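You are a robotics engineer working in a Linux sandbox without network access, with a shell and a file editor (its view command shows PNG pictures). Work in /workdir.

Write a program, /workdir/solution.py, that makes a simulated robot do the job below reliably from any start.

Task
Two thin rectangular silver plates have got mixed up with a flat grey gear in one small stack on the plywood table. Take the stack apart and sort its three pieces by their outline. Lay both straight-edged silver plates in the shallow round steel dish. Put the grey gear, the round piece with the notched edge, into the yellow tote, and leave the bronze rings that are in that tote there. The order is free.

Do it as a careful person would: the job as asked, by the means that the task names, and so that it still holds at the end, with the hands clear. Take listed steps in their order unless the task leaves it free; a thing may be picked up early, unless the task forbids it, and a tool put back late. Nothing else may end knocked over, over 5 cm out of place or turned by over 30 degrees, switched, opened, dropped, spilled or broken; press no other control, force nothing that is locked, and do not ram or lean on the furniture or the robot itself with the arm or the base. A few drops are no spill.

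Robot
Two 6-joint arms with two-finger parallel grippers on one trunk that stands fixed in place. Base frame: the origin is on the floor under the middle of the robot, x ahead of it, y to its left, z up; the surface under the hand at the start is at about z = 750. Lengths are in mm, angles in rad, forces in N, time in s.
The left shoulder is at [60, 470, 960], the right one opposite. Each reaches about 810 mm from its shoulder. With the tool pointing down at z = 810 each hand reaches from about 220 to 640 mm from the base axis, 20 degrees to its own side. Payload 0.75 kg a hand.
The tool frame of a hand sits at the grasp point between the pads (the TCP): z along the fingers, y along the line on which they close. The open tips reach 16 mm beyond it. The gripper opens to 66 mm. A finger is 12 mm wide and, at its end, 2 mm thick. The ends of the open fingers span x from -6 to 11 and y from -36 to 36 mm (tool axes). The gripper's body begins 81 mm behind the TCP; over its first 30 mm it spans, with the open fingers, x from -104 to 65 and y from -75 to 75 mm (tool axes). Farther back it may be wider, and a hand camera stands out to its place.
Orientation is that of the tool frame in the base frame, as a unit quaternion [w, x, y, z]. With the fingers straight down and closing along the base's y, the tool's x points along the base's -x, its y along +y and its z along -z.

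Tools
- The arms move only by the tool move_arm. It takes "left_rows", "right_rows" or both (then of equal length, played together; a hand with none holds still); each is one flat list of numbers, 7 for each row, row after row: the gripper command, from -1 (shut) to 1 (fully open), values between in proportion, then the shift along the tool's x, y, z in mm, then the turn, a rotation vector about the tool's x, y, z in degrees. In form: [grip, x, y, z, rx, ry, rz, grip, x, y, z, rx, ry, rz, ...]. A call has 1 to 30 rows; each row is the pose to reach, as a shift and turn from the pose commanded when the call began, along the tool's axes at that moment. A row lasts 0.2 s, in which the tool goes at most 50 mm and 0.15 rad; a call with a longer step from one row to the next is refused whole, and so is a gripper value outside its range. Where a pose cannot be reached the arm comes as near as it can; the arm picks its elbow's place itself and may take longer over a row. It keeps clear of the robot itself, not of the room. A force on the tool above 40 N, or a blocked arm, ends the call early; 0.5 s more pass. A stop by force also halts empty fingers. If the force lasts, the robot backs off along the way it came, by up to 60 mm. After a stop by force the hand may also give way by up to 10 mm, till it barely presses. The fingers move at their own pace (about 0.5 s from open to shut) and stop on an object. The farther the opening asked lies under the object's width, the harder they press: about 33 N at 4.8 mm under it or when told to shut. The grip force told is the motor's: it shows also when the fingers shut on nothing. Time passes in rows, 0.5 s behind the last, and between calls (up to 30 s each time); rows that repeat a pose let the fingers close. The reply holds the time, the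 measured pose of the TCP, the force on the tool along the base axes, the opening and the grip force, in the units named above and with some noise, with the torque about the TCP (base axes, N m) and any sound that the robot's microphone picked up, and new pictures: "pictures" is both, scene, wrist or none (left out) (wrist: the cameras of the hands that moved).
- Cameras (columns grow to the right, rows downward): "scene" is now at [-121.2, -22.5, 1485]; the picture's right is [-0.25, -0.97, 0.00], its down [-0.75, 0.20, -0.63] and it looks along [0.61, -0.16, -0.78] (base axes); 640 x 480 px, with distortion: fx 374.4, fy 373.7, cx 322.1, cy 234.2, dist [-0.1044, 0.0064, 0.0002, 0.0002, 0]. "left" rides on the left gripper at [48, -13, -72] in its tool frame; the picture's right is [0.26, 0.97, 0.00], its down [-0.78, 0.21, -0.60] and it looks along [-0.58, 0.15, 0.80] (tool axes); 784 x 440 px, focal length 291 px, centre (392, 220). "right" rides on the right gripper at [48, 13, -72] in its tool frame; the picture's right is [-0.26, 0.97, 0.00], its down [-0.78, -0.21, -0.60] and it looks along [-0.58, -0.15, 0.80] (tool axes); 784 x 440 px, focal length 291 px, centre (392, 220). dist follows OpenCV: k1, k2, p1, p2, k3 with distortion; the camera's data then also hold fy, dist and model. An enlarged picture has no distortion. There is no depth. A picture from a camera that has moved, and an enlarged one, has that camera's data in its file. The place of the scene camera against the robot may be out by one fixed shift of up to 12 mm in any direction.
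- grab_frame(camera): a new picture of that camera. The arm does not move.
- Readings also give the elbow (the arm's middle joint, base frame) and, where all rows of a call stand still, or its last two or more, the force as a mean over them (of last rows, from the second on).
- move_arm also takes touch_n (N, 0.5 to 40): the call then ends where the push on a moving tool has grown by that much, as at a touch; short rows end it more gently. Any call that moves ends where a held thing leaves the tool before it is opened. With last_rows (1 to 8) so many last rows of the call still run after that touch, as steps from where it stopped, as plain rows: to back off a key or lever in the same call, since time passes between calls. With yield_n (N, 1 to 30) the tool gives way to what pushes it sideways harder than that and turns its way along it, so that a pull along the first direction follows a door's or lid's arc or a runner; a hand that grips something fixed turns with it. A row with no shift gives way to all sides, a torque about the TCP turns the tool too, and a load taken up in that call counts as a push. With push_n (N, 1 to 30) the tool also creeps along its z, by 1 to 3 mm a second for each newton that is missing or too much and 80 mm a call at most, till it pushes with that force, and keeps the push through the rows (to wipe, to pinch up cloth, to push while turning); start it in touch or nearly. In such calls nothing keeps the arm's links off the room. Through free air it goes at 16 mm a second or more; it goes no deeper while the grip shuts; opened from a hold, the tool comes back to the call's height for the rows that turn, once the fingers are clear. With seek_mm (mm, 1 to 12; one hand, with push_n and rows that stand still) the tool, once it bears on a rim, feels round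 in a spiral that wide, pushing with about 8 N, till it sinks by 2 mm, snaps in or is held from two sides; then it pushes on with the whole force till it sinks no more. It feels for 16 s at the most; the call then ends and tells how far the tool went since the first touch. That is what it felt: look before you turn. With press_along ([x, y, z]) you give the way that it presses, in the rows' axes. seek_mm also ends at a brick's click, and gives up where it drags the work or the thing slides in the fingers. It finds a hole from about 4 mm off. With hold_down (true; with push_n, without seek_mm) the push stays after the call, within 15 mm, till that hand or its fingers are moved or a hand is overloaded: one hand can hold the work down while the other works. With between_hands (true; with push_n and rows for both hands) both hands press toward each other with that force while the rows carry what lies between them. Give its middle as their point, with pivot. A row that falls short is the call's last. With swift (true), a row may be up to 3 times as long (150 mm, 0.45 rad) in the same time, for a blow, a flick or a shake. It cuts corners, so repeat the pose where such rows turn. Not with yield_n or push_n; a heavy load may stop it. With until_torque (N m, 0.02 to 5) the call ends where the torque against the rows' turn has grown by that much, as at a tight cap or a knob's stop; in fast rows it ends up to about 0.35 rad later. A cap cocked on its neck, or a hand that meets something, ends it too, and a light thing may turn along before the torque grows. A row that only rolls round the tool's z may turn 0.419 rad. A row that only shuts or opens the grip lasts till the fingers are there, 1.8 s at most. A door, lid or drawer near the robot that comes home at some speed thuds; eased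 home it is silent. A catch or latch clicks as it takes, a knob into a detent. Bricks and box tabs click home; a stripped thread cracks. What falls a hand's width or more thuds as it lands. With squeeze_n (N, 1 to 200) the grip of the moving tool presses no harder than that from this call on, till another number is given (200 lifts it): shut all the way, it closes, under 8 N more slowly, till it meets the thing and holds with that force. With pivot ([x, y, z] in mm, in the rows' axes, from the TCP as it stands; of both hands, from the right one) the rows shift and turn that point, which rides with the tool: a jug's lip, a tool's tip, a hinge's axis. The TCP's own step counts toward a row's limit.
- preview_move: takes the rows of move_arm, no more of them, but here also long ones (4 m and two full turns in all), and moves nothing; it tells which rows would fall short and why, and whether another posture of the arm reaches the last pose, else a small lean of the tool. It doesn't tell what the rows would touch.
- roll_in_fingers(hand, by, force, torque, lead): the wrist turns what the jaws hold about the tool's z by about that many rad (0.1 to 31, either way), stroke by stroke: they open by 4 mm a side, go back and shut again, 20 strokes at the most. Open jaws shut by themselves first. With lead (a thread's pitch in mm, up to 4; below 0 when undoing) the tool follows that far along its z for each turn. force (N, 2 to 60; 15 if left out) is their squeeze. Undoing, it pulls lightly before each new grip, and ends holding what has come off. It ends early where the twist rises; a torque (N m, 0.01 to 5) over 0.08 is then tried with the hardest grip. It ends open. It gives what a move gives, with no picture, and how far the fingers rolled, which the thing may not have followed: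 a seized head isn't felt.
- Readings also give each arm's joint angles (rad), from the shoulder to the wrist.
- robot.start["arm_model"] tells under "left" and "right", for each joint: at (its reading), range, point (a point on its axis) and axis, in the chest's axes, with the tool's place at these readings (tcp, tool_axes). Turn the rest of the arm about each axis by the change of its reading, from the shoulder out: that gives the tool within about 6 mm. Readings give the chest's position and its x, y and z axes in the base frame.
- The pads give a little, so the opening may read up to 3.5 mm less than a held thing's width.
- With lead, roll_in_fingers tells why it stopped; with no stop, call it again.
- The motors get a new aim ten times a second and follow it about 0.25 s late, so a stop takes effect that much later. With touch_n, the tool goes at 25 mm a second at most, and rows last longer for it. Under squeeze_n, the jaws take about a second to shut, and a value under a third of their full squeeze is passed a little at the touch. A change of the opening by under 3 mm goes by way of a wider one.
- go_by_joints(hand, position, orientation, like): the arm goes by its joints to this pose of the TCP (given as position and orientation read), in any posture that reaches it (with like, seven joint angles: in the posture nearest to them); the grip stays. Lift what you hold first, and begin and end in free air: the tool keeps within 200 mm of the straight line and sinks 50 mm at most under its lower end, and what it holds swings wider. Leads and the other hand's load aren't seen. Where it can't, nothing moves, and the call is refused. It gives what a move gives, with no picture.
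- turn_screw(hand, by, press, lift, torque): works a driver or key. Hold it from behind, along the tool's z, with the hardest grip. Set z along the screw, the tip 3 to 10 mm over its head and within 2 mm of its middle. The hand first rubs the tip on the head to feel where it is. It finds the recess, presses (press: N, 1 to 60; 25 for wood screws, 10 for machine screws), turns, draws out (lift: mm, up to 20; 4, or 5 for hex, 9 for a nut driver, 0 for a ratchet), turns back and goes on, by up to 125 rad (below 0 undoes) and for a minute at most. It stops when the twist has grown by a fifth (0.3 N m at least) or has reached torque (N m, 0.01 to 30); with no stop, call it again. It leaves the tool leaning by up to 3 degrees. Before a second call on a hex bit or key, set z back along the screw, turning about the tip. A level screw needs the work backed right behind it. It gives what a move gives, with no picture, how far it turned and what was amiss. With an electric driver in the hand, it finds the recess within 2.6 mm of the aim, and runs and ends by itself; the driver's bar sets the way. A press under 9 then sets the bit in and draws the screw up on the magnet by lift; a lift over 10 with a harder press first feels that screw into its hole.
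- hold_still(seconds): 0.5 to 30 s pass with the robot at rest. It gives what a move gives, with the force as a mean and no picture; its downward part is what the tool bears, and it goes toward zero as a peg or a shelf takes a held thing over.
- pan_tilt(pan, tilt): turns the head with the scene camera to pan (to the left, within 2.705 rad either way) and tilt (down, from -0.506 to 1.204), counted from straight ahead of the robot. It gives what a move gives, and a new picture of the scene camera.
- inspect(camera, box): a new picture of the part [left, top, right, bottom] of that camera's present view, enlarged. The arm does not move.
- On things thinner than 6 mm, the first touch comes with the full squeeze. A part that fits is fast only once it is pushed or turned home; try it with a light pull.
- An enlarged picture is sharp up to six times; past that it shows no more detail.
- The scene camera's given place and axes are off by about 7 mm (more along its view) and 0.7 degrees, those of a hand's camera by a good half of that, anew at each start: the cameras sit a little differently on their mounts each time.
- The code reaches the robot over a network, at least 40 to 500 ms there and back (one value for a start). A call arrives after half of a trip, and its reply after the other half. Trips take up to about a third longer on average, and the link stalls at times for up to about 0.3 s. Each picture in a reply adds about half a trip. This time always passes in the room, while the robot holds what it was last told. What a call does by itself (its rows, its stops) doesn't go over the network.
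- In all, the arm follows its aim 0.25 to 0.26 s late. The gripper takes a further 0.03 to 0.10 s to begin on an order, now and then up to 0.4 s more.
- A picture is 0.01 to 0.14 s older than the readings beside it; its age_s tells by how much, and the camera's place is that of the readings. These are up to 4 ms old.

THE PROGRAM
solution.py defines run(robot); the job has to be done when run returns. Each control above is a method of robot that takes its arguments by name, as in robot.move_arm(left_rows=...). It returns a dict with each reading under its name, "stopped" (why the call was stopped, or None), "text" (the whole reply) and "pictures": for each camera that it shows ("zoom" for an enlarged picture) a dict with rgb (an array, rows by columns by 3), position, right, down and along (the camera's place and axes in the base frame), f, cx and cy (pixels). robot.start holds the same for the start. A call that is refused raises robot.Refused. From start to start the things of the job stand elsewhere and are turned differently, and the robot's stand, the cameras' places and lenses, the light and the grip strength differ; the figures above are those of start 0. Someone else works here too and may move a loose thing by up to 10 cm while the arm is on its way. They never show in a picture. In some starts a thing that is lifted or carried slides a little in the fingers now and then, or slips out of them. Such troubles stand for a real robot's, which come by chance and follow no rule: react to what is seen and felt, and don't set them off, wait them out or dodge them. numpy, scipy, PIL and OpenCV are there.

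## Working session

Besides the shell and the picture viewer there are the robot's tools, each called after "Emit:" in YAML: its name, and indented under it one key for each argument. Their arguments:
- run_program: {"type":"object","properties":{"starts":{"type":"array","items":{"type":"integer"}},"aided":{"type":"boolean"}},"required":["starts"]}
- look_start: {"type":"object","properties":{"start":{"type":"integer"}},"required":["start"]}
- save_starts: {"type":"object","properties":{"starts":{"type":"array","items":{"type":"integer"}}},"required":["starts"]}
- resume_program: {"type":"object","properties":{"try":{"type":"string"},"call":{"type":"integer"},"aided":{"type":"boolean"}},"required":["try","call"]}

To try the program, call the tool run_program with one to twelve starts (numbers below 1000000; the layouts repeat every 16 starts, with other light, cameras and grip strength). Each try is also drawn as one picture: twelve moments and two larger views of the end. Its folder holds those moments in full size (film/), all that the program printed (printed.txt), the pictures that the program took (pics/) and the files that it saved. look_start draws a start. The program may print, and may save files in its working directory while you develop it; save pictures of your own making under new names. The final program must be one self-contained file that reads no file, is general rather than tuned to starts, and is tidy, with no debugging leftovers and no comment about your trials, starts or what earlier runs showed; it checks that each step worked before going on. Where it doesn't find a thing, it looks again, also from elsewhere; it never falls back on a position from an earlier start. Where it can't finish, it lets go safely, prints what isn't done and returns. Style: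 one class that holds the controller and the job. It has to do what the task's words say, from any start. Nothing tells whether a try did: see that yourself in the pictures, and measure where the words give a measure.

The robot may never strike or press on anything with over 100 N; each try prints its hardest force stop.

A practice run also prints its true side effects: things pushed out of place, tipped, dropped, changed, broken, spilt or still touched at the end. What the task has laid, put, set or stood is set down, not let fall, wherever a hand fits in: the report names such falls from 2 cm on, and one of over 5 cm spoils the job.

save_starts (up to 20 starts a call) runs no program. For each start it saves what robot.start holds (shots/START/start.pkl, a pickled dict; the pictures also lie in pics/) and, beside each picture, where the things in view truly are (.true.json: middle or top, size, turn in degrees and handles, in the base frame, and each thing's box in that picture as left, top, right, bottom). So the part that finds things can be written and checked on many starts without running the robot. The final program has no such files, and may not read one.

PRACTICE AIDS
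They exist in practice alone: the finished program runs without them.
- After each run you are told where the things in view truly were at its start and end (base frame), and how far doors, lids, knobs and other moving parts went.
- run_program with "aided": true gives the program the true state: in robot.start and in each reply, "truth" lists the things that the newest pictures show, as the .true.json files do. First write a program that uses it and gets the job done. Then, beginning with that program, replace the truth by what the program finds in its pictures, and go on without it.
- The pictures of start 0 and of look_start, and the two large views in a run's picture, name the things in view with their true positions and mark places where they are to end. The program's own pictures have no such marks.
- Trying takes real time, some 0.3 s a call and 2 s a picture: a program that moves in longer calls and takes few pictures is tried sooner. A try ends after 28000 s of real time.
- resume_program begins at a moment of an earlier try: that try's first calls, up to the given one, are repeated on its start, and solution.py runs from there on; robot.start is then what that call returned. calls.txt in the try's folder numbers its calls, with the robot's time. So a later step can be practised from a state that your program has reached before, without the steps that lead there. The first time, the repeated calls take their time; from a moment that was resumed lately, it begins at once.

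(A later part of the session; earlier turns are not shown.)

```bash
cd /workdir && cp solution.py solution_final_v1.py && sed -n 330,720p solution.py
```

```text
def off_line(a, b, points):
    d = unit(b - a)
    return (points - a) @ [d[1], -d[0]]


def falling_edges(image, a, b, outward, reach, keep):
    """Straight edges near the line a-b at which the image falls: (strength, points), best first."""
    t = np.linspace(0.06, 0.94, 30)
    along = unit(b - a)
    normal = np.array([along[1], -along[0]])
    normal *= np.sign(normal @ outward)
    s = np.arange(-reach - 3, reach + 3.1, 0.5)
    grid = (a + t[:, None] * (b - a))[:, None] + s[:, None] * normal
    profile = np.mean([sample(image, grid + w * along) for w in (-1, 0, 1)], 0)
    fall = np.zeros_like(profile)
    fall[:, 2:-2] = np.nan_to_num(profile[:, :-4] - profile[:, 4:])
    skew = np.ceil(min(reach, 0.12 * np.linalg.norm(b - a)))
    shear = np.rint(2 * np.arange(-skew, skew + 1)[:, None] * (t - 0.5)).astype(int)
    index = np.clip(np.arange(len(s)) + shear[:, :, None], 0, len(s) - 1)
    rows = np.arange(len(t))
    score = (np.sign(fall) * np.sqrt(np.abs(fall)))[rows[:, None], index].mean(1)
    best = score.max(0)
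    edges = []
    for peak, in peaks(best, max(0.35 * best.max(), 1e-3), 9, keep + 1):
        window = np.clip(index[score[:, peak].argmax(), :, peak, None] + np.arange(-3, 4), 1, len(s) - 2)
        at = window[rows, fall[rows[:, None], window].argmax(1)]
        y0, y1, y2 = (fall[rows, at + k] for k in (-1, 0, 1))
        good = (y0 > 0) & (y2 > 0) & (y1 >= y0) & (y1 >= y2) & (y1 > 0.3 * np.percentile(y1, 80))
        if good.sum() >= 5:
            fine = 0.25 * (y0 - y2) / np.minimum(y0 - 2 * y1 + y2, -1e-9)
            edges.append((best[peak], (grid[rows, at] + fine[:, None] * normal)[good]))
    return edges[:keep]


def fit_mount(view, opening):
    """How far a hand camera (view, in the tool frame) sits off its given place; None if unclear."""
    edges, normals = [], []
    for side in (-1, 1):
        near, far = np.array([6.2, side * opening / 2, 16]), np.array([-3.5, side * opening / 2, 16])
        outer = near + [0, side * 1.6, 0]
        for a, b in ((outer, outer + [1.8, side * 2.9, -8]), (near, far), (far, far + [-1.5, 0, -8])):
            edges.append(np.array([a, b]))
            a, b, inside = project(view, [a, b, near - [3.2, 0, 8]])
            normals.append(unit(b - a)[::-1] * [1, -1] * -np.sign(off_line(a, b, inside)))
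    bright = cv2.GaussianBlur(view["rgb"].max(2).astype(np.float32), (0, 0), 0.8) + 10
    t = np.linspace(0.1, 0.9, 6)[:, None]
    step = np.repeat(normals, len(t), 0) * view["f"] / 130
    shifts = np.array(list(itertools.product(np.arange(-11, 11.1, 0.8), repeat=3)))
    pixels = project(view, np.concatenate([a + t * (b - a) for a, b in edges]) - shifts[:, None])
    soft = cv2.GaussianBlur(np.log(bright), (0, 0), view["f"] / 290)
    contrast = np.nan_to_num(sample(soft, pixels + step) - sample(soft, pixels - step))
    shift = shifts[np.minimum(contrast, 0.8).mean(1).argmax()]

    def misfit(x, found):
        return np.concatenate([off_line(*project(view, edge - x), f[0][1]) for edge, f in zip(edges, found)])

    for reach in (view["f"] / 90, 3):
        found = [falling_edges(-bright, *project(view, edge - shift), n, reach, 1) for edge, n in zip(edges, normals)]
        if not all(found):
            return None
        fit = least_squares(misfit, shift, args=(found,), loss="soft_l1", f_scale=0.5)
        shift = fit.x
    return shift if np.median(np.abs(fit.fun)) < 1.5 else None


# ---- finding the pieces

def search_plates(view, middle, half):
    """Places near middle that have a plate's four straight edges, best first."""
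    step = 0.8
    grid = level_grid(middle, half + 42, step)
    slopes = np.nan_to_num(np.gradient(seen(view, "grey", grid, 0.3), step)).astype(np.float32)
    size = grid.shape[:2]
    centre = ((size[0] - 1) / 2,) * 2
    best, best_yaw = np.zeros(size, np.float32), np.zeros(size)
    for yaw in np.arange(0, np.pi, np.pi / 60):
        warp = cv2.getRotationMatrix2D(centre, -np.degrees(yaw), 1)
        sides = []
        for axis in (0, 1):
            way = spin(yaw)[:2, axis].astype(np.float32)
            rise = cv2.warpAffine(np.tanh(np.tensordot(way, slopes, 1) / 0.02), warp, size)
            rise = ndi.uniform_filter1d(rise, int(0.9 * PLATE_FACE[1 - axis] / step), 1 - axis)
            for sign in (1, -1):
                strongest = ndi.maximum_filter1d(-sign * rise, 7 - 2 * axis, axis)
                sides.append(np.roll(strongest, -sign * round(PLATE_FACE[axis] / 2 / step), axis))
        score = (np.mean(sides, 0) + np.min(sides, 0)) / 2
        score = cv2.warpAffine(score, warp, size, flags=cv2.INTER_LINEAR | cv2.WARP_INVERSE_MAP)
        best_yaw[score > best] = yaw
        best = np.maximum(best, score)
    best = ndi.gaussian_filter(best, 1) * (apart(grid, middle) <= half)
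    return [thing("plate", grid[at], best_yaw[at], score=float(best[at])) for at in peaks(best, 0.3, 12 / step, 4)]


def fit_plate(view, guess, reach):
    """A plate's upper face in space, from its edges; the score is the share of them that fits."""
    image = np.where(view["hidden"], np.nan, view["grey"])
    x = np.r_[guess.top, guess.yaw, np.cross(UP, guess.up)[:2]]
    scale = pixels_per_mm(view, guess.top)
    steps = np.diag([0.1, 0.1, 0.1, 1e-3, 1e-3, 1e-3])

    def corners(x):
        return project(view, x[:3] + (CORNERS * PLATE_FACE) @ (turn([x[4], x[5], 0]) @ spin(x[3])).T)

    def misfit(x, edges):
        c = corners(x)
        return np.concatenate([off_line(c[i], c[(i + 1) % 4], e) / scale for i, e in enumerate(edges)] + [x[4:] * 0.6])

    def ends(points):
        mid = points.mean(0)
        d = np.linalg.svd(points - mid)[2][0]
        return mid + np.outer([-1, 1], d) * np.std((points - mid) @ d)

    for pixels, keep in ((reach * scale, 3), (max(0.7 * scale, 2), 1)):
        c = corners(x)
        sides = [(a, b, a + b - 2 * c.mean(0), pixels, keep) for a, b in zip(c, np.roll(c, -1, 0))]
        found = [falling_edges(image, *side) or falling_edges(-image, *side) for side in sides]
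        if not all(found):
            return None
        choices = []
        for edges in itertools.product(*[[(s / f[0][0], p, ends(p)) for s, p in f] for f in found]):
            y, short = x.copy(), [e[2] for e in edges]
            for _ in range(3):
                r = misfit(y, short)
                jacobian = np.array([misfit(y + d, short) - r for d in steps]).T
                y -= np.linalg.lstsq(jacobian, r, rcond=None)[0] @ steps
            cost = np.linalg.norm(misfit(y, short)) - 0.25 * sum(e[0] for e in edges)
            choices.append((cost, y, [e[1] for e in edges]))
        _, x, edges = min(choices, key=lambda choice: choice[0])
        fit = least_squares(misfit, x, args=(edges,), loss="soft_l1", f_scale=0.1, x_scale=np.diag(steps))
        x = fit.x
    share = np.sum(np.abs(fit.fun[:-2]) < max(0.15, 0.5 / scale)) / 120
    return thing("plate", x[:3], x[3], turn([x[4], x[5], 0]) @ UP, share)


def search_gears(view, middle, half):
    """Places near middle that have a dark bore in a grey disc, best first."""
    grid = level_grid(middle, half + 18, 1.0)
    score = hole_scores(seen(view, "pale", grid, 0.4), 3.5, 8, 15, 1.0, 3) * (apart(grid, middle) <= half)
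    return [thing("gear", grid[at]) for at in peaks(score, 0.08, 15, 4)]


def fit_gear(view, guess):
    """The gear's upper face in space; the score is the share of its outline that is notched."""
    x = np.r_[guess.top, np.cross(UP, guess.up)[:2]]
    leeway = np.r_[np.full(3, 0.25 * np.linalg.norm(view["eye"] - guess.top)), 0.7, 0.7]
    bounds, ways = (x - leeway, x + leeway), circle(152)

    def first_edges(x, ways, start, end):
        """Where rays that begin on the gear's face first leave it."""
        run = np.arange(start, end, np.copysign(0.1, end - start))
        rays = x[:3] + (ways[:, None] * run[:, None]) @ turn([x[3], x[4], 0]).T
        profile = np.log(seen(view, "pale", rays, 0.15) + 0.03)
        change = np.abs(np.gradient(ndi.uniform_filter1d(profile, 3, mode="nearest"), 0.1, axis=1))
        change = np.nan_to_num(change) * np.isfinite(np.cumsum(profile, 1))
        edge = (change == ndi.maximum_filter1d(change, 7)) & (change > np.maximum(0.1, 0.4 * change.max(1)[:, None]))
        return np.where(edge.any(1)[:, None], rays[np.arange(len(ways)), edge.argmax(1)], np.nan)

    def radii(x, points):
        axes = turn([x[3], x[4], 0])
        eye = {"eye": (view["eye"] - x[:3]) @ axes}
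        return apart(at_height(eye, (points - x[:3]) @ axes, 0), 0)

    def misfit(x, rim, bore, rough):
        r = radii(x, rim)
        nearest = GEAR_RADII.mean() if rough else GEAR_RADII[(r > GEAR_RADII.mean()).astype(int)]
        return np.r_[np.nan_to_num(np.r_[r - nearest, radii(x, bore) - GEAR_BORE], posinf=0), x[3:] * 2]

    for start, end, tolerance in ((10, 32, 2.0), (16.5, 26.5, 1.0), (16.5, 26.5, 0.3)):
        rim, bore = first_edges(x, ways, start, end), first_edges(x, circle(30), 10, 0)
        x = least_squares(misfit, x, args=(rim, bore, tolerance > 1), bounds=bounds, loss="cauchy", f_scale=tolerance,
                          x_scale=[1, 1, 1, 0.02, 0.02], max_nfev=40).x
    r = np.nan_to_num(radii(x, rim))
    outline = 1.0 * (np.abs(r - GEAR_RADII[1]) < 0.8) - 1.0 * (np.abs(r - GEAR_RADII[0]) < 0.8)
    notched = min(2 * np.abs(np.fft.rfft(outline))[12:30].max() / len(ways), 1)
    return thing("gear", x[:3], 0.0, turn([x[3], x[4], 0]) @ UP, notched)


def fit_piece(view, guess):
    """The piece that the picture shows at a guess, or None if nothing there fits well."""
    fit = fit_plate(view, guess, 5) if guess.kind == "plate" else fit_gear(view, guess)
    leeway = 0.09 * (view["eye"][2] - guess.top[2]) + 20
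    if fit and fit.score > FAIR[fit.kind] and fit.up[2] > 0.6 and abs(fit.top[2] - guess.top[2]) < leeway:
        return fit
    return None


def find_pieces(view, middles, half, expected=()):
    """The plates and the gear that the picture shows near any of the middles, the most fully seen first."""
    guesses = list(expected)
    for middle in middles:
        guesses += search_gears(view, middle, half) + search_plates(view, middle, half)
    pieces = []
    for fit in sorted(filter(None, (fit_piece(view, guess) for guess in guesses)), key=lambda fit: -fit.score):
        if not any(p.kind == fit.kind and apart(at_height(view, fit.top, p.top[2]), p.top) < 16 for p in pieces):
            pieces.append(fit)
    return pieces


def margin(piece):
    """How much better a piece fits its picture than a reflection or a label would."""
    return piece.score - SURE[piece.kind]


def sure(pieces):
    return [piece for piece in pieces if margin(piece) > 0]


# ---- finding the containers

def silhouette(view, container, points):
    """How far the camera's rays through the points pass outside the container's colour."""
    depths = (0, 16, 32, 48) if container.kind == "tote" else (0,)
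    return np.min([outside(container, at_height(view, points, container.top[2] - d)) + 0.08 * d for d in depths], 0)


def fit_container(view, guess, half):
    """The dish or tote within half of the guess; the score is the share of it that was seen. None if absent."""
    step = 2.5
    grid = level_grid(guess.top, half + 150, step)
    blue = np.nan_to_num(seen(view, "blue", grid, 0.8), nan=-1)
    if guess.kind == "tote":
        vote = np.clip((0.76 - blue) / 0.12, -1, 1) * (blue >= 0)
        vote[ndi.binary_fill_holes(vote > 0) & (vote < 0)] = 0
        yaws, full = np.radians(np.arange(-90, 90, 6)), 30000
    else:
        vote = np.clip((blue - 1.13) / 0.1, -1, 1) * (blue >= 0)
        beside_wood = ndi.distance_transform_edt(~ndi.binary_opening(vote < -0.5)) * step < 15
        vote *= (vote < 0) | beside_wood
        yaws, full = [0.0], 6000
    vote *= step ** 2 / full
    offsets, away = level_grid([0, 0, 0], 130, step), apart(grid, guess.top)
    scores = np.array([
        cv2.filter2D(vote, -1, 1.0 * (outside(thing(guess.kind, [0, 0, 0], guess.yaw + yaw), offsets) < 0),
                     borderType=cv2.BORDER_CONSTANT) - 0.02 * abs(yaw) - 0.02 * away / half - (away > half)
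        for yaw in yaws])
    k, *at = np.unravel_index(scores.argmax(), scores.shape)
    start = np.r_[grid[tuple(at)], guess.yaw + yaws[k]]
    near = (vote != 0) & (apart(grid, start[:3]) < 170)
    points, votes = grid[near], vote[near]

    def covered(x):
        return votes @ (0.5 - 0.5 * np.tanh(silhouette(view, thing(guess.kind, x[:3], x[3]), points) / 1.5))

    def cost(x):
        return 0.002 * ((x[2] - guess.top[2]) / 4) ** 2 + 0.02 * (x[3] - start[3]) ** 2 - covered(x)

    simplex = np.vstack([start, start + np.diag([6, 6, 3, 0.06])])
    x = minimize(cost, start, method="Nelder-Mead", options=dict(initial_simplex=simplex, xatol=0.1, fatol=1e-4)).x
    return thing(guess.kind, x[:3], x[3], score=covered(x)) if covered(x) > 0.15 else None


def find_rings(view, tote):
    grid = level_grid([*tote.top[:2], floor_of(tote) + SHAPES["ring"][3]], 125, 1.0)
    score = hole_scores(seen(view, "light", grid, 0.5), 5, 8.5, 12, 1.0)
    bronze = ndi.uniform_filter(1.0 * (seen(view, "blue", grid) < 1.1), 21) > 0.6
    score = ndi.gaussian_filter(score, 1) * bronze * (outside(tote, grid) < -15)
    return [thing("ring", grid[at], score=float(score[at])) for at in peaks(score, 0.33, 31, 12)]


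def table_area(view, grid):
    """Which points of a level grid lie on the plywood top, and which of these are bare."""
    bare = np.abs(seen(view, "blue", grid, 1.0) - 0.97) < 0.17
    parts, _ = ndi.label(ndi.binary_opening(bare, iterations=2))
    sizes = np.bincount(parts.ravel(), minlength=2)[1:]
    area = np.zeros(bare.shape, np.uint8)
    if sizes.max() > 0:
        cells = np.argwhere(np.isin(parts, 1 + np.flatnonzero(sizes > 0.15 * sizes.max())))
        cv2.fillConvexPoly(area, cv2.convexHull(cells[:, ::-1].astype(np.int32)), 1)
    return ndi.binary_erosion(area, iterations=2), bare


# ---- the controller and the job

class Sorter:
    """Looks at the table, carries the uppermost stray piece to its container, and looks again."""

    def __init__(self, robot):
        self.robot = robot
        self.state = dict(robot.start)
        self.arms = [self.describe(hand) for hand in HANDS]
        self.head = None
        self.wood = {}
        self.things = []
        self.bare_spots = np.zeros((0, 3))
        self.origin = np.zeros(3)
        self.held = None
        self.laid = {kind: [] for kind in COUNTS}
        self.fallen = {}
        self.failures = []

    def describe(self, hand):
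        """An arm's geometry, and first guesses of what is learnt about it on the way."""
        model, picture = self.state["arm_model"][hand], self.state["pictures"][hand]
        chest = np.array(self.state["chest position"])
        arm = SimpleNamespace(
            name=hand, at=np.array(model["at"])[JOINTS], point=np.array(model["point"])[JOINTS] + chest,
            axis=unit(np.array(model["axis"])[JOINTS]), tcp=np.array(model["tcp"]) + chest,
            tool=turn(turn_of(np.array(model["tool_axes"]).T)), command=None, grip=1.0, parked=False,
            lag=np.array([[-3.5, 4, 0, -4, -8, -4], [2.5, 45, 22, 4, 8, 4]]) / 1000,
            droop=np.eye(3), offset=np.zeros(3), mount_shift=np.zeros(3), calibrated=False)
        position, axes = self.read_pose(arm)
        arm.shoulder = arm.point[1]
        arm.eye = (picture["position"] - position) @ axes
        arm.sight = np.array([picture[k] for k in ("right", "down", "along")]) @ axes
        return arm

    # ---- readings

    def read_pose(self, arm):
        w, x, y, z = self.state[arm.name + "_orientation"]
        return np.array(self.state[arm.name + "_position"], float), Rotation.from_quat([x, y, z, w]).as_matrix()

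    def joints(self):
        angles = np.array(self.state[self.arm.name + "_joint angles"])[JOINTS]
        return inverse(self.arm, *self.read_pose(self.arm), angles)

    def opening(self):
        return self.state[self.arm.name + "_opening"]

    def tilt(self, tip):
        """The turn from the hand's read to its true orientation; it swings round with the arm."""
        swing = spin(heading(self.arm, tip))
        return swing @ self.arm.droop @ swing.T

    def pose(self):
        """The point between the fingertips, and the hand's true axes."""
        position, axes = self.read_pose(self.arm)
        tip = position + axes @ TIP
        return tip, self.tilt(tip) @ axes

    def load(self):
        """The held piece where it is now."""
        tip, axes = self.pose()
        own = axes @ pitched(self.held.pitch).T
        return thing(self.held.kind, tip + axes @ self.held.offset, np.arctan2(-own[0, 1], own[1, 1]), own[:, 2])

    # ---- motion

    def note(self, reply):
        """Takes in a reply, and raises if the call was cut short or the held piece is gone."""
        self.state.update(reply)
        trouble = reply["stopped"]
        if self.held and self.opening() < WIDTHS[self.held.kind][0] - 8:
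            trouble = f"the {self.held.kind} slipped out of the fingers"
            self.fallen[self.held.kind], self.held = self.load().top - self.origin, None
        if trouble:
            self.arm.command = None
            if not self.held:
                self.aim_jaws(self.opening() + 6)
            raise RuntimeError(trouble)

    def play(self, steps):
        """Plays rows, each a shift and a turn in tool axes."""
        rows = [float(v) for shift, swing in steps for v in (self.arm.grip, *shift, *np.degrees(swing))]
        self.note(self.robot.move_arm(**{self.arm.name + "_rows": rows}, pictures="none"))

    def send(self, poses):
        """Commands the TCP through these poses."""
        steps, (p0, a0) = [], self.arm.command
        for p, a in poses:
            w = turn_of(a0.T @ a)
            n = int(max(np.linalg.norm(p - p0) / 45, np.linalg.norm(w) / 0.14)) + 1
            steps += [(p0 + (p - p0) * i / n, a0 @ turn(w * i / n)) for i in range(1, n + 1)]
            p0, a0 = p, a
        for first in range(0, len(steps), 30):
            batch, (p0, a0) = steps[first:first + 30], self.arm.command
            self.play([((p - p0) @ a0, turn_of(a0.T @ a)) for p, a in batch])
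            self.arm.command = batch[-1]

    def regain(self):
        """At the start and after a stop: lifts the hand clear and gives it a pose that it is known to aim at."""
        tip, axes = self.pose()
        if tip[2] < HOVER:
            way = (within_reach(self.arm, np.r_[tip[:2], HOVER], axes) - tip) @ axes
            self.play([(way * share, np.zeros(3)) for share in np.linspace(0.1, 1, 10)])
        position, axes = self.read_pose(self.arm)
        position, quaternion = position + 10 * UP, np.roll(Rotation.from_matrix(axes).as_quat(), 1)
        self.note(self.robot.go_by_joints(hand=self.arm.name, position=position.tolist(),
                                          orientation=quaternion.tolist(),
                                          like=self.state[self.arm.name + "_joint angles"]))
        self.arm.command = position, axes

    def move(self, tip, axes, speed=25.0, learn=True):
        """Takes the fingertips along a straight line, leading each joint by its friction."""
        arm = self.arm
        if arm.command is None:
            self.regain()
        arm.parked = False
```

```bash
cd /workdir && sed -n 720,1030p solution.py
```

```text
        arm.parked = False
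        axes = self.tilt(tip).T @ axes
        p0, a0 = self.read_pose(arm)
        tip0 = p0 + a0 @ TIP
        twist = yaw_of(arm, tip, axes) - yaw_of(arm, tip0, a0)
        swing = turn_of(axes @ (spin(twist) @ a0).T)
        q0 = q = self.joints()
        aim = inverse(arm, *arm.command, q)
        way, poses = np.zeros(6), []
        n = int(max(np.linalg.norm(tip - tip0) / speed, (abs(twist) + np.linalg.norm(swing)) / 0.08)) + 3
        for u in (1 - np.cos(np.pi * np.arange(1, n + 1) / n)) / 2:
            a = turn(swing * u) @ spin(twist * u) @ a0
            goal = inverse(arm, tip0 + u * (tip - tip0) - a @ TIP, a, q)
            moving = np.abs(goal - q) > 0.001
            way, q = np.where(moving, np.sign(goal - q), way), np.where(moving, goal, q)
            wanted = np.where(way == 0, aim, goal - np.where(way > 0, *arm.lag))
            sudden = not poses and np.abs(wanted - aim - (goal - q0)).max() > 0.012
            poses += [forward(arm, aim + (wanted - aim) * k)[:2] for k in ((0.5, 0.8, 1) if sudden else (1,))]
            aim = wanted
        self.send(poses + poses[-1:])
        if learn:
            q = self.joints()
            news = np.clip(q - aim - np.where(way > 0, *arm.lag), -0.012, 0.012) * (way * (q - q0) > 0.003)
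            arm.lag += news * np.where(way > 0, [[0.7], [0.3]], [[0.3], [0.7]])

    def rise(self, z, speed=10.0):
        if self.arm.command is None:
            self.regain()
        tip, axes = self.pose()
        if tip[2] < z - 3:
            self.move(within_reach(self.arm, np.r_[tip[:2], z], axes), axes, speed)

    def feel_down(self, lowest):
        """Lowers the fingertips in small steps; tells whether something bore them above the lowest height."""
        z = self.pose()[0][2]
        while z > lowest:
            position, axes = self.arm.command
            self.send([(position - UP * step, axes) for step in (1.2, 2.4)])
            before, z = z, self.pose()[0][2]
            if before - z < 0.6:
                return True
        return False

    def aim_jaws(self, opening):
        self.arm.grip = float(np.clip(2 * opening / OPEN - 1, -1, 1))

    def jaws(self, opening, rows=3):
        self.aim_jaws(opening)
        self.send([self.arm.command] * rows)

    def take_up(self, arm):
        """Makes this the working arm: parks the other and shifts what is known to where this one finds it."""
        if arm is not self.arm:
            self.park()
        self.arm = arm
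        self.shift_things(arm.offset - self.origin)

    def park(self):
        """Takes the empty hand out of the scene camera's view."""
        if not self.arm.parked:
            self.rise(HOVER + 10)
            self.aim_jaws(OPEN)
            self.move(self.arm.shoulder * [1, 0.9, 1] + [190, 0, 75], DOWN, 35)
            self.arm.parked = True

    # ---- cameras

    def picture(self, camera, box=None):
        if box is None:
            picture = self.robot.grab_frame(camera=camera)["pictures"][camera]
        else:
            picture = self.robot.inspect(camera=camera, box=[int(v) for v in box])["pictures"]["zoom"]
        view = view_of(picture)
        if camera in HANDS:
            axes = turn(turn_of(view["axes"].T @ self.arm.sight))
            tip = view["eye"] + axes @ (TIP - self.arm.eye)
            view.update(self.hand_camera(tip, self.tilt(tip) @ axes))
        self.wood[camera] = add_colours(view, self.wood.get(camera))["wood"]
        return view

    def hand_camera(self, tip, axes):
        return dict(eye=tip + axes @ (self.arm.eye + self.arm.mount_shift - TIP), axes=self.arm.sight @ axes.T)

    def close_up(self, camera, middle, half):
        """A picture enlarged to a square round a point."""
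        view = self.head
        if camera in HANDS:
            view = {**view_of(self.robot.start["pictures"][camera]), **self.hand_camera(*self.pose())}
        pixels = project(view, middle + CORNERS * 2 * half)
        size = np.array(view["rgb"].shape[1::-1])
        low = np.clip(pixels.min(0), 0, size - 80)
        return self.picture(camera, [*low, *np.clip(pixels.max(0), low + 80, size)])

    def calibrate(self):
        """Finds the hand camera's true place from where it sees the open fingertips."""
        view = self.picture(self.arm.name, [225, 80, 560, 268])
        shift = fit_mount({**view, "eye": self.arm.eye, "axes": self.arm.sight}, self.opening())
        if shift is not None:
            self.arm.mount_shift, self.arm.calibrated = shift, True

    def level(self, pieces):
        """Corrects the hand's tilt, and the pieces just measured with it, by one of them that lies flat."""
        flat = [piece for piece in pieces if piece.up[2] > np.cos(0.13)]
        if flat:
            tip, _ = self.pose()
            best = max(flat, key=lambda piece: piece.score + (piece.kind == "plate"))
            fix, swing = turn(np.cross(best.up, UP)), spin(heading(self.arm, tip))
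            self.arm.droop = swing.T @ fix @ swing @ self.arm.droop
            for piece in pieces:
                piece.top, piece.up = tip + fix @ (piece.top - tip), fix @ piece.up
                piece.up = UP if piece.up[2] > np.cos(0.07) else piece.up

    # ---- what lies where

    def known(self, *kinds):
        return [item for item in self.things if item.kind in kinds]

    def within(self, container):
        return [item for item in self.known("ring", *COUNTS) if holds(container, item)]

    def home(self, kind):
        return self.known(HOMES[kind])[0]

    def at_home(self, kind):
        return [piece for piece in sure(self.known(kind)) if holds(self.home(kind), piece)]

    def missing(self, kind):
        """How many pieces have not been seen in their container; after a fall only those laid there count."""
        there = max(len(self.at_home(kind)), len(sure(self.laid[kind])))
        return max(COUNTS[kind] - (min(there, len(self.laid[kind])) if kind in self.fallen else there), 0)

    def strays(self):
        """Pieces outside their container, and such as fell into it and are yet to be laid down properly."""
        pieces = []
        for kind, laid in self.laid.items():
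            inside = self.at_home(kind)
            if len(inside) < COUNTS[kind] or self.missing(kind):
                pieces += [piece for piece in self.known(kind) if not holds(self.home(kind), piece)]
            if self.missing(kind) and kind in self.fallen and len(inside) > len(laid):
                places = np.reshape([piece.top for piece in laid], (-1, 3)) + self.home(kind).top
                pieces.append(max(inside, key=lambda piece: apart(places, piece.top).sum()))
        return pieces

    def failures_at(self, piece):
        """The hand's poses at which picking up a piece at this place has failed."""
        return [(tip + self.origin, axes) for place, tip, axes in self.failures
                if apart(place + self.origin, piece.top) < 24]

    def candidates(self):
        return [piece for piece in self.strays() if len(self.failures_at(piece)) < TRIES]

    def ground(self, point):
        """The height of the table, or of a container's floor, at a point."""
        return max([TABLE] + [floor_of(item) for item in self.known(*HOLLOWS) if outside(item, point) < 0])

    def shift_things(self, shift):
        self.origin = self.origin + shift
        for item in self.things:
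            item.top = item.top + shift

    def forget(self, items):
        self.things = [item for item in self.things if not any(item is gone for gone in items)]

    def remember(self, items):
        """Newly seen things replace what was known of their kind, or not recognised, at their places."""
        self.forget([old for old in self.things for new in items
                     if apart(old.top, new.top) < {new.kind: 24, "other": 36}.get(old.kind, 0)])
        self.things += items

    def scene_pieces(self, view, middle, half):
        """Pieces near middle; the scene camera is too far off to tell their height or tilt."""
        return [thing(piece.kind, at_height(view, piece.top, middle[2]), piece.yaw, score=piece.score)
                for piece in find_pieces(view, [middle], half)]

    def hand_pieces(self, middle, half, expected=()):
        """Pieces near middle as the hand camera measures them; one that has fallen may rest on a rim."""
        rims = [np.r_[middle[:2], container.top[2] + 8] for container in self.known(*HOLLOWS)
                if self.fallen and abs(outside(container, middle)) < half + 20]
        view = self.close_up(self.arm.name, middle, half + 45)
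        return find_pieces(view, [middle, *rims], half + 10 * len(rims), expected)

    def overview(self):
        """A picture of the table and the two containers in it; the head turns till both are found."""
        for pan in (0.0, 0.3, -0.3):
            reply = self.robot.pan_tilt(pan=pan, tilt=0.9)
            self.note(reply)
            self.head = view_of(reply["pictures"]["scene"])
            view = self.close_up("scene", np.array([540.0, 0.0, TABLE]), 340)
            guesses = [thing(kind, [450, 0, TABLE + SHAPES[kind][3]]) for kind in HOLLOWS]
            found = [fit_container(view, guess, 400) for guess in guesses]
            if all(found):
                for container, guess in zip(found, guesses):
                    container.top = at_height(view, container.top, guess.top[2])
                return view, found
        raise RuntimeError("the dish and the tote are not both in view")

    def survey(self):
        """Parks the arms and maps the table afresh with the scene camera."""
        for arm in self.arms:
            self.take_up(arm)
            self.park()
        view, containers = self.overview()
        self.things, self.origin = [thing("deck", [-10, 0, TABLE + SHAPES["deck"][3]]), *containers], np.zeros(3)
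        grid = level_grid([450, 0, TABLE + 8], 450, 3)
        area, bare = table_area(view, grid)
        for container in containers:
            middle = np.r_[container.top[:2], floor_of(container) + 8]
            close = self.close_up("scene", middle, SPANS[container.kind] + 35)
            self.remember(sure(self.scene_pieces(close, middle, SPANS[container.kind])))
            self.remember(find_rings(close, container) if container.kind == "tote" else [])
            area &= np.min([outside(container, at_height(view, grid, z)) for z in (TABLE, container.top[2])], 0) > 6
        free = ndi.distance_transform_edt(area & bare) * 3 > 50
        self.bare_spots = grid[::3, ::3][free[::3, ::3]] - 8 * UP
        blobs, count = ndi.label(ndi.binary_opening(area & ~bare, iterations=2))
        for points in (grid[blobs == k + 1] for k in range(count)):
            middle = (points.min(0) + points.max(0)) / 2 + 6 * UP
            half = np.clip(apart(points, middle).max(), 25, 90)
            pieces = self.scene_pieces(self.close_up("scene", middle, half + 40), middle, half)
            self.remember(pieces)
            if not pieces and len(points) > 90:
                self.things.append(thing("other", np.r_[middle[:2], TABLE + SHAPES["other"][3]]))

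    def displace(self, container, about, shift, swing):
        for item in [*self.within(container), container]:
            item.top, item.yaw = about + shift * [1, 1, 0] + spin(swing) @ (item.top - about), item.yaw + swing

    def track(self, view, container, half):
        """Finds a container again in the hand camera's view; tells how far it was off, or None if it is not seen."""
        before = container.top
        if container.kind == "dish" or self.pose()[0][2] > container.top[2]:
            found = fit_container(view, container, half)
            if found is None:
                return None
            self.displace(container, before, found.top - before, found.yaw - container.yaw)
        if container.kind == "tote":
            self.track_rings(view, container)
        return apart(container.top, before)

    def track_rings(self, view, tote):
        """Refines the tote's place by the rings in it, which show even where its walls are out of view."""
        rings = find_rings(view, tote)
        pairs = np.array([(old.top, new.top) for old in self.known("ring") for new in rings
                          if apart(old.top, new.top) < 27])
        if len(pairs) > 1:
            about, goal = pairs.mean(0)
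            old, new = ((pairs - [about, goal]) @ [1, 1j, 0]).T
            self.displace(tote, about, goal - about, np.angle(np.vdot(old, new)))
        self.remember(rings)

    def look_into(self, container):
        """Measures a container and what is in it with the hand camera; returns as track does."""
        view = self.picture(self.arm.name)
        if self.held:
            piece = self.load()
            view = hide(view, piece.top + (hull_of(piece) - piece.top) * 1.1)
        off = self.track(view, container, 130)
        if off is not None:
            middle = np.r_[container.top[:2], floor_of(container) + 8]
            self.remember(sure(find_pieces(view, [middle], SPANS[container.kind])))
        return off

    def lookouts(self, kinds):
        """Places at which to look for lost pieces, each with a turn of the hand; the likeliest come first."""
        falls = [self.fallen[kind] for kind in kinds if kind in self.fallen]
        likely = [(place, 0.0) for place in falls] + [(item.top - self.origin, 0.0) for item in self.known("other")]
        likely += [(item.top - self.origin, yaw) for item in self.known(*HOLLOWS) for yaw in (0.0, 1.4, -1.4)]
        grid = [(np.array([x, y, TABLE]), 0.0) for x in (250, 360, 470, 580) for y in range(-300, 301, 120)]
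        ranks = [weight * apart(falls or [self.head["eye"]], place).min() + 60 * abs(yaw)
                 for group, weight in ((likely, 0.3), (grid, 1.0)) for place, yaw in group]
        return [(likely + grid)[k] for k in np.argsort(ranks)]

    def search(self, kinds):
        """Looks over the table with the hand cameras till a piece of these kinds turns up."""
        for place, yaw in self.lookouts(kinds):
            self.take_up(min(self.arms, key=lambda arm: apart(place, arm.shoulder)))
            arm, middle = self.arm, np.r_[(place + self.origin)[:2], TABLE + 12]
            lean = leaning(arm, middle, min(lean_needed(arm, middle), 0.6))
            axes = lean @ spin(heading(arm, middle) + yaw) @ DOWN
            self.move(within_reach(arm, middle - 135 * axes[:, 2] + 25 * axes[:, 0], axes), axes)
            self.remember([piece for piece in sure(self.hand_pieces(middle, 85)) if piece.kind in kinds])
            if self.candidates() or not any(map(self.missing, kinds)):
                return

    # ---- picking

    def plan_grasp(self, arm, piece):
        """The best way for this arm to grip the piece, with an eye to reaching its container afterwards."""
        if piece.kind == "plate":
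            yaws, backs, openings = [0, np.pi], [25, 12, 0], np.array([52, 45])
        else:
            yaws, backs, openings = np.arange(24) * np.pi / 12, [0], np.array([OPEN, 57, 52])
        yaw, back, size, pitch = combinations(yaws, backs, range(len(openings)), np.radians(np.arange(-30, 36, 5)))
        frames = axes_of(piece) @ turns(np.outer(yaw, UP))
        axes = frames @ pitched(pitch)
        depth = GRIP_DEPTHS[piece.kind] - 5 * np.abs(np.sin(pitch))
        tips = piece.top - back[:, None] * frames[..., 0] - depth[:, None] * frames[..., 2]
        fingers = np.array([gripper_points([opening, WIDTHS[piece.kind][1] - 2]) for opening in openings])
        points = tips[:, None] + fingers[size] @ axes.transpose(0, 2, 1)
        ground, lowest = self.ground(piece.top), hull_of(piece)[:, 2].min()
        ground = lowest if lowest < ground + 6 else ground
        short = np.maximum(ground - 1.5 - points[..., 2].min(1), 0) / piece.up[2]
        tips, points = tips + short[:, None] * piece.up, points + short[:, None, None] * piece.up
        others = [item for item in self.things if item is not piece]
        beyond = np.maximum(lean_needed(arm, self.home(piece.kind).top) - back / HAND_LENGTH - pitch, 0)
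        cost = (strain(arm, tips, axes) + crowding(others, points, 15) + (pitch / 0.26) ** 2 + 0.1 * short ** 2
                + np.minimum(beyond / 0.15, 5) ** 2 + 0.3 * (openings[0] - openings[size]) + 0.1 * (backs[0] - back)
                + screening(self.known(*HOLLOWS), tips + axes @ (arm.eye - 3 * TIP), piece.top))
        for failure in self.failures_at(piece):
            cost += 8 * np.exp(-unlike(tips, axes, *failure) / 1.5)
        if arm is self.arm and not arm.parked:
            cost += np.minimum(unlike(tips, axes, *self.pose()), 2 if self.pose()[0][2] > HOVER - 15 else 6)
```

```bash
cd /workdir && sed -n 1030,1330p solution.py
```

```text
            cost += np.minimum(unlike(tips, axes, *self.pose()), 2 if self.pose()[0][2] > HOVER - 15 else 6)
        k = cost.argmin()
        return SimpleNamespace(cost=cost[k], tip=tips[k], axes=axes[k], opening=openings[size[k]], pitch=pitch[k],
                               depth=depth[k] - short[k], room=clearance(self.known(*WALLS), points[k]))

    def sight_piece(self, guess, first):
        """The uppermost piece at the guess, as the hand camera measures it; a first look also aligns the map."""
        half = 45 if first else 20

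        def error(piece):
            return piece.top - (at_height(self.head, guess.top, piece.top[2]) if first else guess.top)

        def is_neighbour(piece):
            nearer = apart(piece.top, guess.top) - 15
            return any(apart(piece.top, other.top) < nearer for other in self.known(piece.kind))

        pieces = [piece for piece in self.hand_pieces(guess.top, half, [guess]) if apart(error(piece), 0) < half + 10]
        matches = [piece for piece in pieces if not is_neighbour(piece)]
        if not matches:
            raise RuntimeError(f"the {guess.kind} is not where it was")
        self.level(pieces)
        piece = min(matches, key=lambda piece: apart(error(piece), 0) + 30 * (piece.kind != guess.kind))
        self.forget([guess])
        if first and piece.kind == guess.kind and apart(self.origin + error(piece), 0) < 45:
            self.shift_things(error(piece))
            self.arm.offset = self.origin
        elif piece.kind == guess.kind and apart(error(piece), 0) < 12:
            self.shift_things(error(piece) * [1, 1, 0])
        self.remember(pieces)
        for _ in pieces:
            above = [other for other in pieces if lies_on(other, piece) and margin(other) > min(margin(piece), 0)]
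            piece = max(above, key=margin, default=piece)
        return piece

    def approach(self, piece):
        """Brings the open fingers to just over the piece, measuring it anew on the way down.

        Returns the piece and the grasp, which is None if the piece has to be drawn away from a wall first.
        """
        stage = 0
        for look in range(10):
            if look == 0:
                self.take_up(min(self.arms, key=lambda arm: self.plan_grasp(arm, piece).cost))
                grasp = self.plan_grasp(self.arm, piece)
            along = grasp.axes[:, 2]
            standoff = ((HOVER - grasp.tip[2]) / -along[2], 43, 20)[stage]
            self.aim_jaws(grasp.opening if stage else OPEN)
            self.move(within_reach(self.arm, grasp.tip - standoff * along, grasp.axes), grasp.axes, 8 if look else 30)
            if not self.arm.calibrated and stage == 0:
                self.calibrate()
            piece = self.sight_piece(piece, look == 0)
            if stage == 0:
                self.track_neighbours(piece)
            grasp = self.plan_grasp(self.arm, piece)
            if self.ground(piece.top) == TABLE and grasp.room < (6 if self.failures_at(piece) else 0):
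                return piece, None
            if grasp.cost >= IMPOSSIBLE:
                raise RuntimeError(f"the fingers have no room at the {piece.kind}")
            tip, axes = self.pose()
            aside = np.linalg.norm(np.cross(tip - grasp.tip, grasp.axes[:, 2]))
            askew = np.linalg.norm(turn_of(axes.T @ grasp.axes))
            if aside < 2 + 0.25 * standoff and askew < 0.2:
                stage += 1
            elif aside < 20 and askew < 0.35 and stage == 2:
                stage = 1
            else:
                stage = 0
                self.rise(HOVER - 5)
            if stage == 3:
                return piece, grasp
        raise RuntimeError(f"the hand does not settle over the {piece.kind}")

    def track_neighbours(self, piece):
        near = [container for container in self.known(*HOLLOWS) if outside(container, piece.top) < 70]
        view = self.picture(self.arm.name) if near else None
        self.forget([piece])
        for container in near:
            self.track(view, container, 40)
        self.remember([piece])

    def slide_clear(self, piece):
        """Draws a piece away from what crowds it, under the shut fingertips."""
        arm, others, ways = self.arm, [item for item in self.things if item is not piece], circle(24)
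        gaps = [outside(item, piece.top + SLIDE * ways) - 20 * (item.kind in WALLS) for item in others]
        way = ways[np.min(gaps, 0).argmax()]
        shift, yaw, lean, away = combinations([0, 8], np.arange(12) * np.pi / 6, *[np.radians([0, 10, 20, 30])] * 2)
        spots = piece.top + np.outer(shift, way)
        axes = turns(np.outer(away, np.cross(UP, way))) @ leaning(arm, spots, lean) @ turns(np.outer(yaw, UP)) @ DOWN
        fingers = spots[:, None] + gripper_points([0]) @ axes.transpose(0, 2, 1)
        cost = (np.maximum(strain(arm, spots, axes), strain(arm, spots + SLIDE * way, axes)) + 0.1 * shift
                + crowding(others, fingers, 3) + (lean ** 2 + away ** 2) / 0.3 ** 2)
        if cost.min() >= IMPOSSIBLE:
            raise RuntimeError(f"the fingers have no room at the {piece.kind}")
        spot, axes = spots[cost.argmin()], axes[cost.argmin()]
        self.rise(HOVER - 5)
        self.aim_jaws(0)
        self.move(within_reach(arm, spot - (HOVER - spot[2]) * axes[:, 2], axes), axes)
        self.move(spot - 4 * axes[:, 2], axes, 6, learn=False)
        if not self.feel_down(spot[2] - 10) or self.pose()[0][2] > spot[2] + 8:
            raise RuntimeError(f"the fingertips did not come to rest on the {piece.kind}")
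        self.move(self.pose()[0] + SLIDE * way - 4 * UP, axes, 4, learn=False)

    def pick(self, piece):
        """Grips the piece, or makes room for gripping it next time."""
        piece, grasp = self.approach(piece)
        if grasp is None:
            return self.slide_clear(piece)
        self.move(grasp.tip, grasp.axes, 5, learn=False)
        short = self.pose()[0][2] - grasp.tip[2]
        if short > max(grasp.depth - 2, 4):
            raise RuntimeError(f"a finger came down on something at the {piece.kind}")
        if short > 2:
            position, axes = self.arm.command
            self.send([(position + UP * (short - 1.5), axes)] * 2)
        self.jaws(0, 6)
        low, high = WIDTHS[piece.kind]
        if not low < self.opening() < high:
            self.jaws(grasp.opening)
            raise RuntimeError(f"the fingers did not close on the {piece.kind}")
        tip, axes = self.pose()
        self.held = SimpleNamespace(kind=piece.kind, pitch=grasp.pitch, offset=(piece.top - tip) @ axes * [1, 0, 1])
        self.forget([piece])
        place = piece.top - self.home(piece.kind).top
        self.laid[piece.kind] = [other for other in self.laid[piece.kind] if apart(other.top, place) > 12]

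    # ---- placing

    def measure_load(self):
        """Measures how the piece sits in the fingers."""
        guess = self.load()
        view = self.close_up(self.arm.name, guess.top, 55)
        fit = fit_plate(view, guess, 4) if guess.kind == "plate" else fit_gear(view, guess)
        tip, axes = self.pose()
        if fit and fit.score > 0.35:
            offset, normal = (fit.top - tip) @ axes, fit.up @ axes
            if abs(offset[1]) < 3 and abs(normal[1]) < 0.2:
                self.held.offset, self.held.pitch = offset, np.arctan2(-normal[0], -normal[2])

    def plan_placing(self, container):
        """The best pose at which the held piece touches down in the container, or on the table if that is None."""
        arm, held, now = self.arm, self.held, self.load()
        height, body = SHAPES[held.kind][3], body_points(held.kind)
        if container:
            spots = level_grid([*container.top[:2], floor_of(container)], 78, 3).reshape(-1, 3)
            spots = spots[outside(container, spots) < (-28 if container.kind == "tote" else -44)]
            mates = [item for item in self.within(container) if item.kind == "plate"]
            first_yaw = mates[0].yaw if mates else container.yaw if container.kind == "tote" else now.yaw
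        else:
            spots, first_yaw = self.bare_spots + self.origin, 0.0
        index, yaw = combinations(np.arange(len(spots)), first_yaw + np.arange(24) * np.pi / 12)
        tops, frames = spots[index] + UP * height, turns(np.outer(yaw, UP))
        near = [item for item in self.things if outside(item, spots).min() < 150]
        cost = crowding(near, tops[:, None] + body @ frames.transpose(0, 2, 1), 10)
        change = apart(tops, now.top) / 20 + 4 * np.abs(wrap(yaw - now.yaw))
        cost += np.minimum(change, 2 + change / 10)
        if not container:
            cost += np.abs(np.max([apart(tops, other.shoulder) for other in self.arms], 0) - 560) / 10
        elif held.kind == "plate" and not mates:
            cost += 0.5 * np.maximum(22 - np.abs(np.sum((tops - container.top) * frames[..., 1], -1)), 0)
        promise = cost + (lean_needed(arm, tops) / 0.25) ** 2 + (wrap(yaw - heading(arm, tops)) / 1.6) ** 2
        best, lean, share = combinations(np.argsort(promise)[:500], np.radians([0, 6, 12, 18, 24, 30]), [1, 0.5, 0])
        axes = leaning(arm, tops[best], lean) @ frames[best] @ pitched(held.pitch * share)
        tips = tops[best] - axes @ held.offset
        load = tips[:, None] + (held.offset + body @ pitched(held.pitch)) @ axes.transpose(0, 2, 1)
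        fingers = tips[:, None] + gripper_points([self.opening() + 5]) @ axes.transpose(0, 2, 1)
        lift = (spots[0, 2] - np.minimum(load[..., 2].min(1), fingers[..., 2].min(1)))[:, None] * UP
        cost = (cost[best] + strain(arm, tips + lift, axes) + crowding(near, fingers + lift[:, None], 3)
                + (lift[:, 2] / 6) ** 2 + (lean / 0.3) ** 2 + 0.5 * (1 - share))
        k = cost.argmin()
        return SimpleNamespace(cost=cost[k], tip=tips[k] + lift[k], axes=axes[k], floor=spots[0, 2],
                               room=clearance(near, np.vstack([load[k], fingers[k]]) + lift[k]))

    def carry_to(self, plan, back=0.0):
        """Carries the piece to over a planned pose, or to so far short of it, just above what stands in the way."""
        tip, axes = self.pose()
        goal = plan.tip + back * unit(plan.axes[:, 0] * [1, 1, 0])
        path = np.linspace(tip, goal, 20)
        ridge = max([TABLE + 25] + [item.top[2] for item in self.things
                                    if item.kind != "deck" and outside(item, path).min() < 75])
        hang = max(plan.tip[2] - plan.floor, tip[2] - hull_of(self.load())[:, 2].min())
        z = ridge + hang + 16 + 0.5 * back
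        self.rise(z, 6)
        self.move(within_reach(self.arm, np.r_[goal[:2], z], plan.axes), plan.axes, 18)

    def reach_container(self, container):
        """Brings the piece over its place in the container; returns the plan for it, or None if there is none."""
        unseen = 0
        for _ in range(7):
            plan = self.plan_placing(container)
            if plan.cost >= IMPOSSIBLE or unseen > 2:
                break
            self.carry_to(plan, 50.0 * unseen)
            self.measure_load()
            off = self.look_into(container)
            unseen = unseen + 1 if off is None else 0
            plan = self.plan_placing(container)
            tip, axes = self.pose()
            if not unseen and apart(tip, plan.tip) < 8 and np.linalg.norm(turn_of(axes.T @ plan.axes)) < 0.15:
                return plan
        return None

    def set_down(self, plan):
        for height in (3,) if plan.room > 1 else (9, 3):
            self.move(plan.tip + UP * height, plan.axes, 5, learn=False)
            if self.pose()[0][2] > plan.tip[2] + height + 2:
                break
        if not self.feel_down(plan.tip[2] - 15):
            raise RuntimeError(f"nothing bears the {self.held.kind}")
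        piece, self.held = self.load(), None
        self.jaws(self.opening() + 8)
        tip, axes = self.pose()
        self.move(tip - 12 * axes[:, 2], axes, 4, learn=False)
        self.rise(HOVER + 10)
        self.jaws(OPEN)
        return piece

    def put_on_table(self):
        """Sets the held piece down on a bare spot where either hand can take it again."""
        plan = self.plan_placing(None)
        self.carry_to(plan)
        self.set_down(plan)

    def deliver(self):
        container = self.home(self.held.kind)
        self.rise(self.pose()[0][2] + 30, 5)
        self.measure_load()
        plan = self.reach_container(container)
        if plan is None:
            return self.put_on_table()
        self.move(plan.tip + 22 * UP, plan.axes, 6)
        off = self.look_into(container)
        plan = self.plan_placing(container)
        if off is None or off > 25 or plan.cost >= IMPOSSIBLE:
            raise RuntimeError(f"the {container.kind} is not where it was")
        piece = self.set_down(plan)
        shown = any(fit.kind == piece.kind and apart(fit.top, piece.top) < 20
                    for fit in self.hand_pieces(piece.top, 20, [thing(piece.kind, piece.top, piece.yaw)]))
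        self.laid[piece.kind].append(thing(piece.kind, piece.top - container.top, score=float(shown)))

    # ---- the job

    def next_piece(self):
        """A piece that fell into its container, else the stray one that lies most freely; None if there is none."""
        self.survey()
        lost = [kind for kind in COUNTS if self.missing(kind)]
        if lost and not self.candidates():
            self.search(lost)
        return max(self.candidates(), default=None, key=lambda piece: (
            holds(self.home(piece.kind), piece), margin(piece) - 0.1 * len(self.failures_at(piece))))

    def sort_one(self):
        """Takes one piece a step nearer to its place; tells whether there was any to take."""
        if not self.held:
            piece = self.next_piece()
            if piece is None:
                return False
            place = piece.top - self.origin
            try:
                self.pick(piece)
            finally:
                if not self.held:
                    tip, axes = self.pose()
                    self.failures.append((place, tip - self.origin, axes))
        if self.held:
            self.deliver()
        return True

    def let_go(self):
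        """Sets down what is still held and takes the hand away; tells whether that worked."""
        if self.held:
            self.put_on_table()
        self.park()
        return True

    def attempt(self, step):
        """Runs a step and returns its result, or None if it ran into trouble."""
        try:
            return step()
        except (RuntimeError, ValueError, self.robot.Refused) as trouble:
            print(f"Trying again: {trouble}")
            return None

    def sort(self):
        for _ in range(ROUNDS):
            if self.attempt(self.sort_one) is False:
                break
        clear = any(self.attempt(self.let_go) for _ in range(TRIES))
        undone = [] if clear else ["the hand is not clear"]
        for kind in COUNTS:
            count = max(self.missing(kind), sum(piece.kind == kind for piece in self.strays()))
            if count:
                undone.append(f"{count} {kind} not seen laid in the {HOMES[kind]}")
        print("Not done: " + "; ".join(undone) if undone else "Done: all three pieces are sorted.")


def run(robot):
    Sorter(robot).sort()
```

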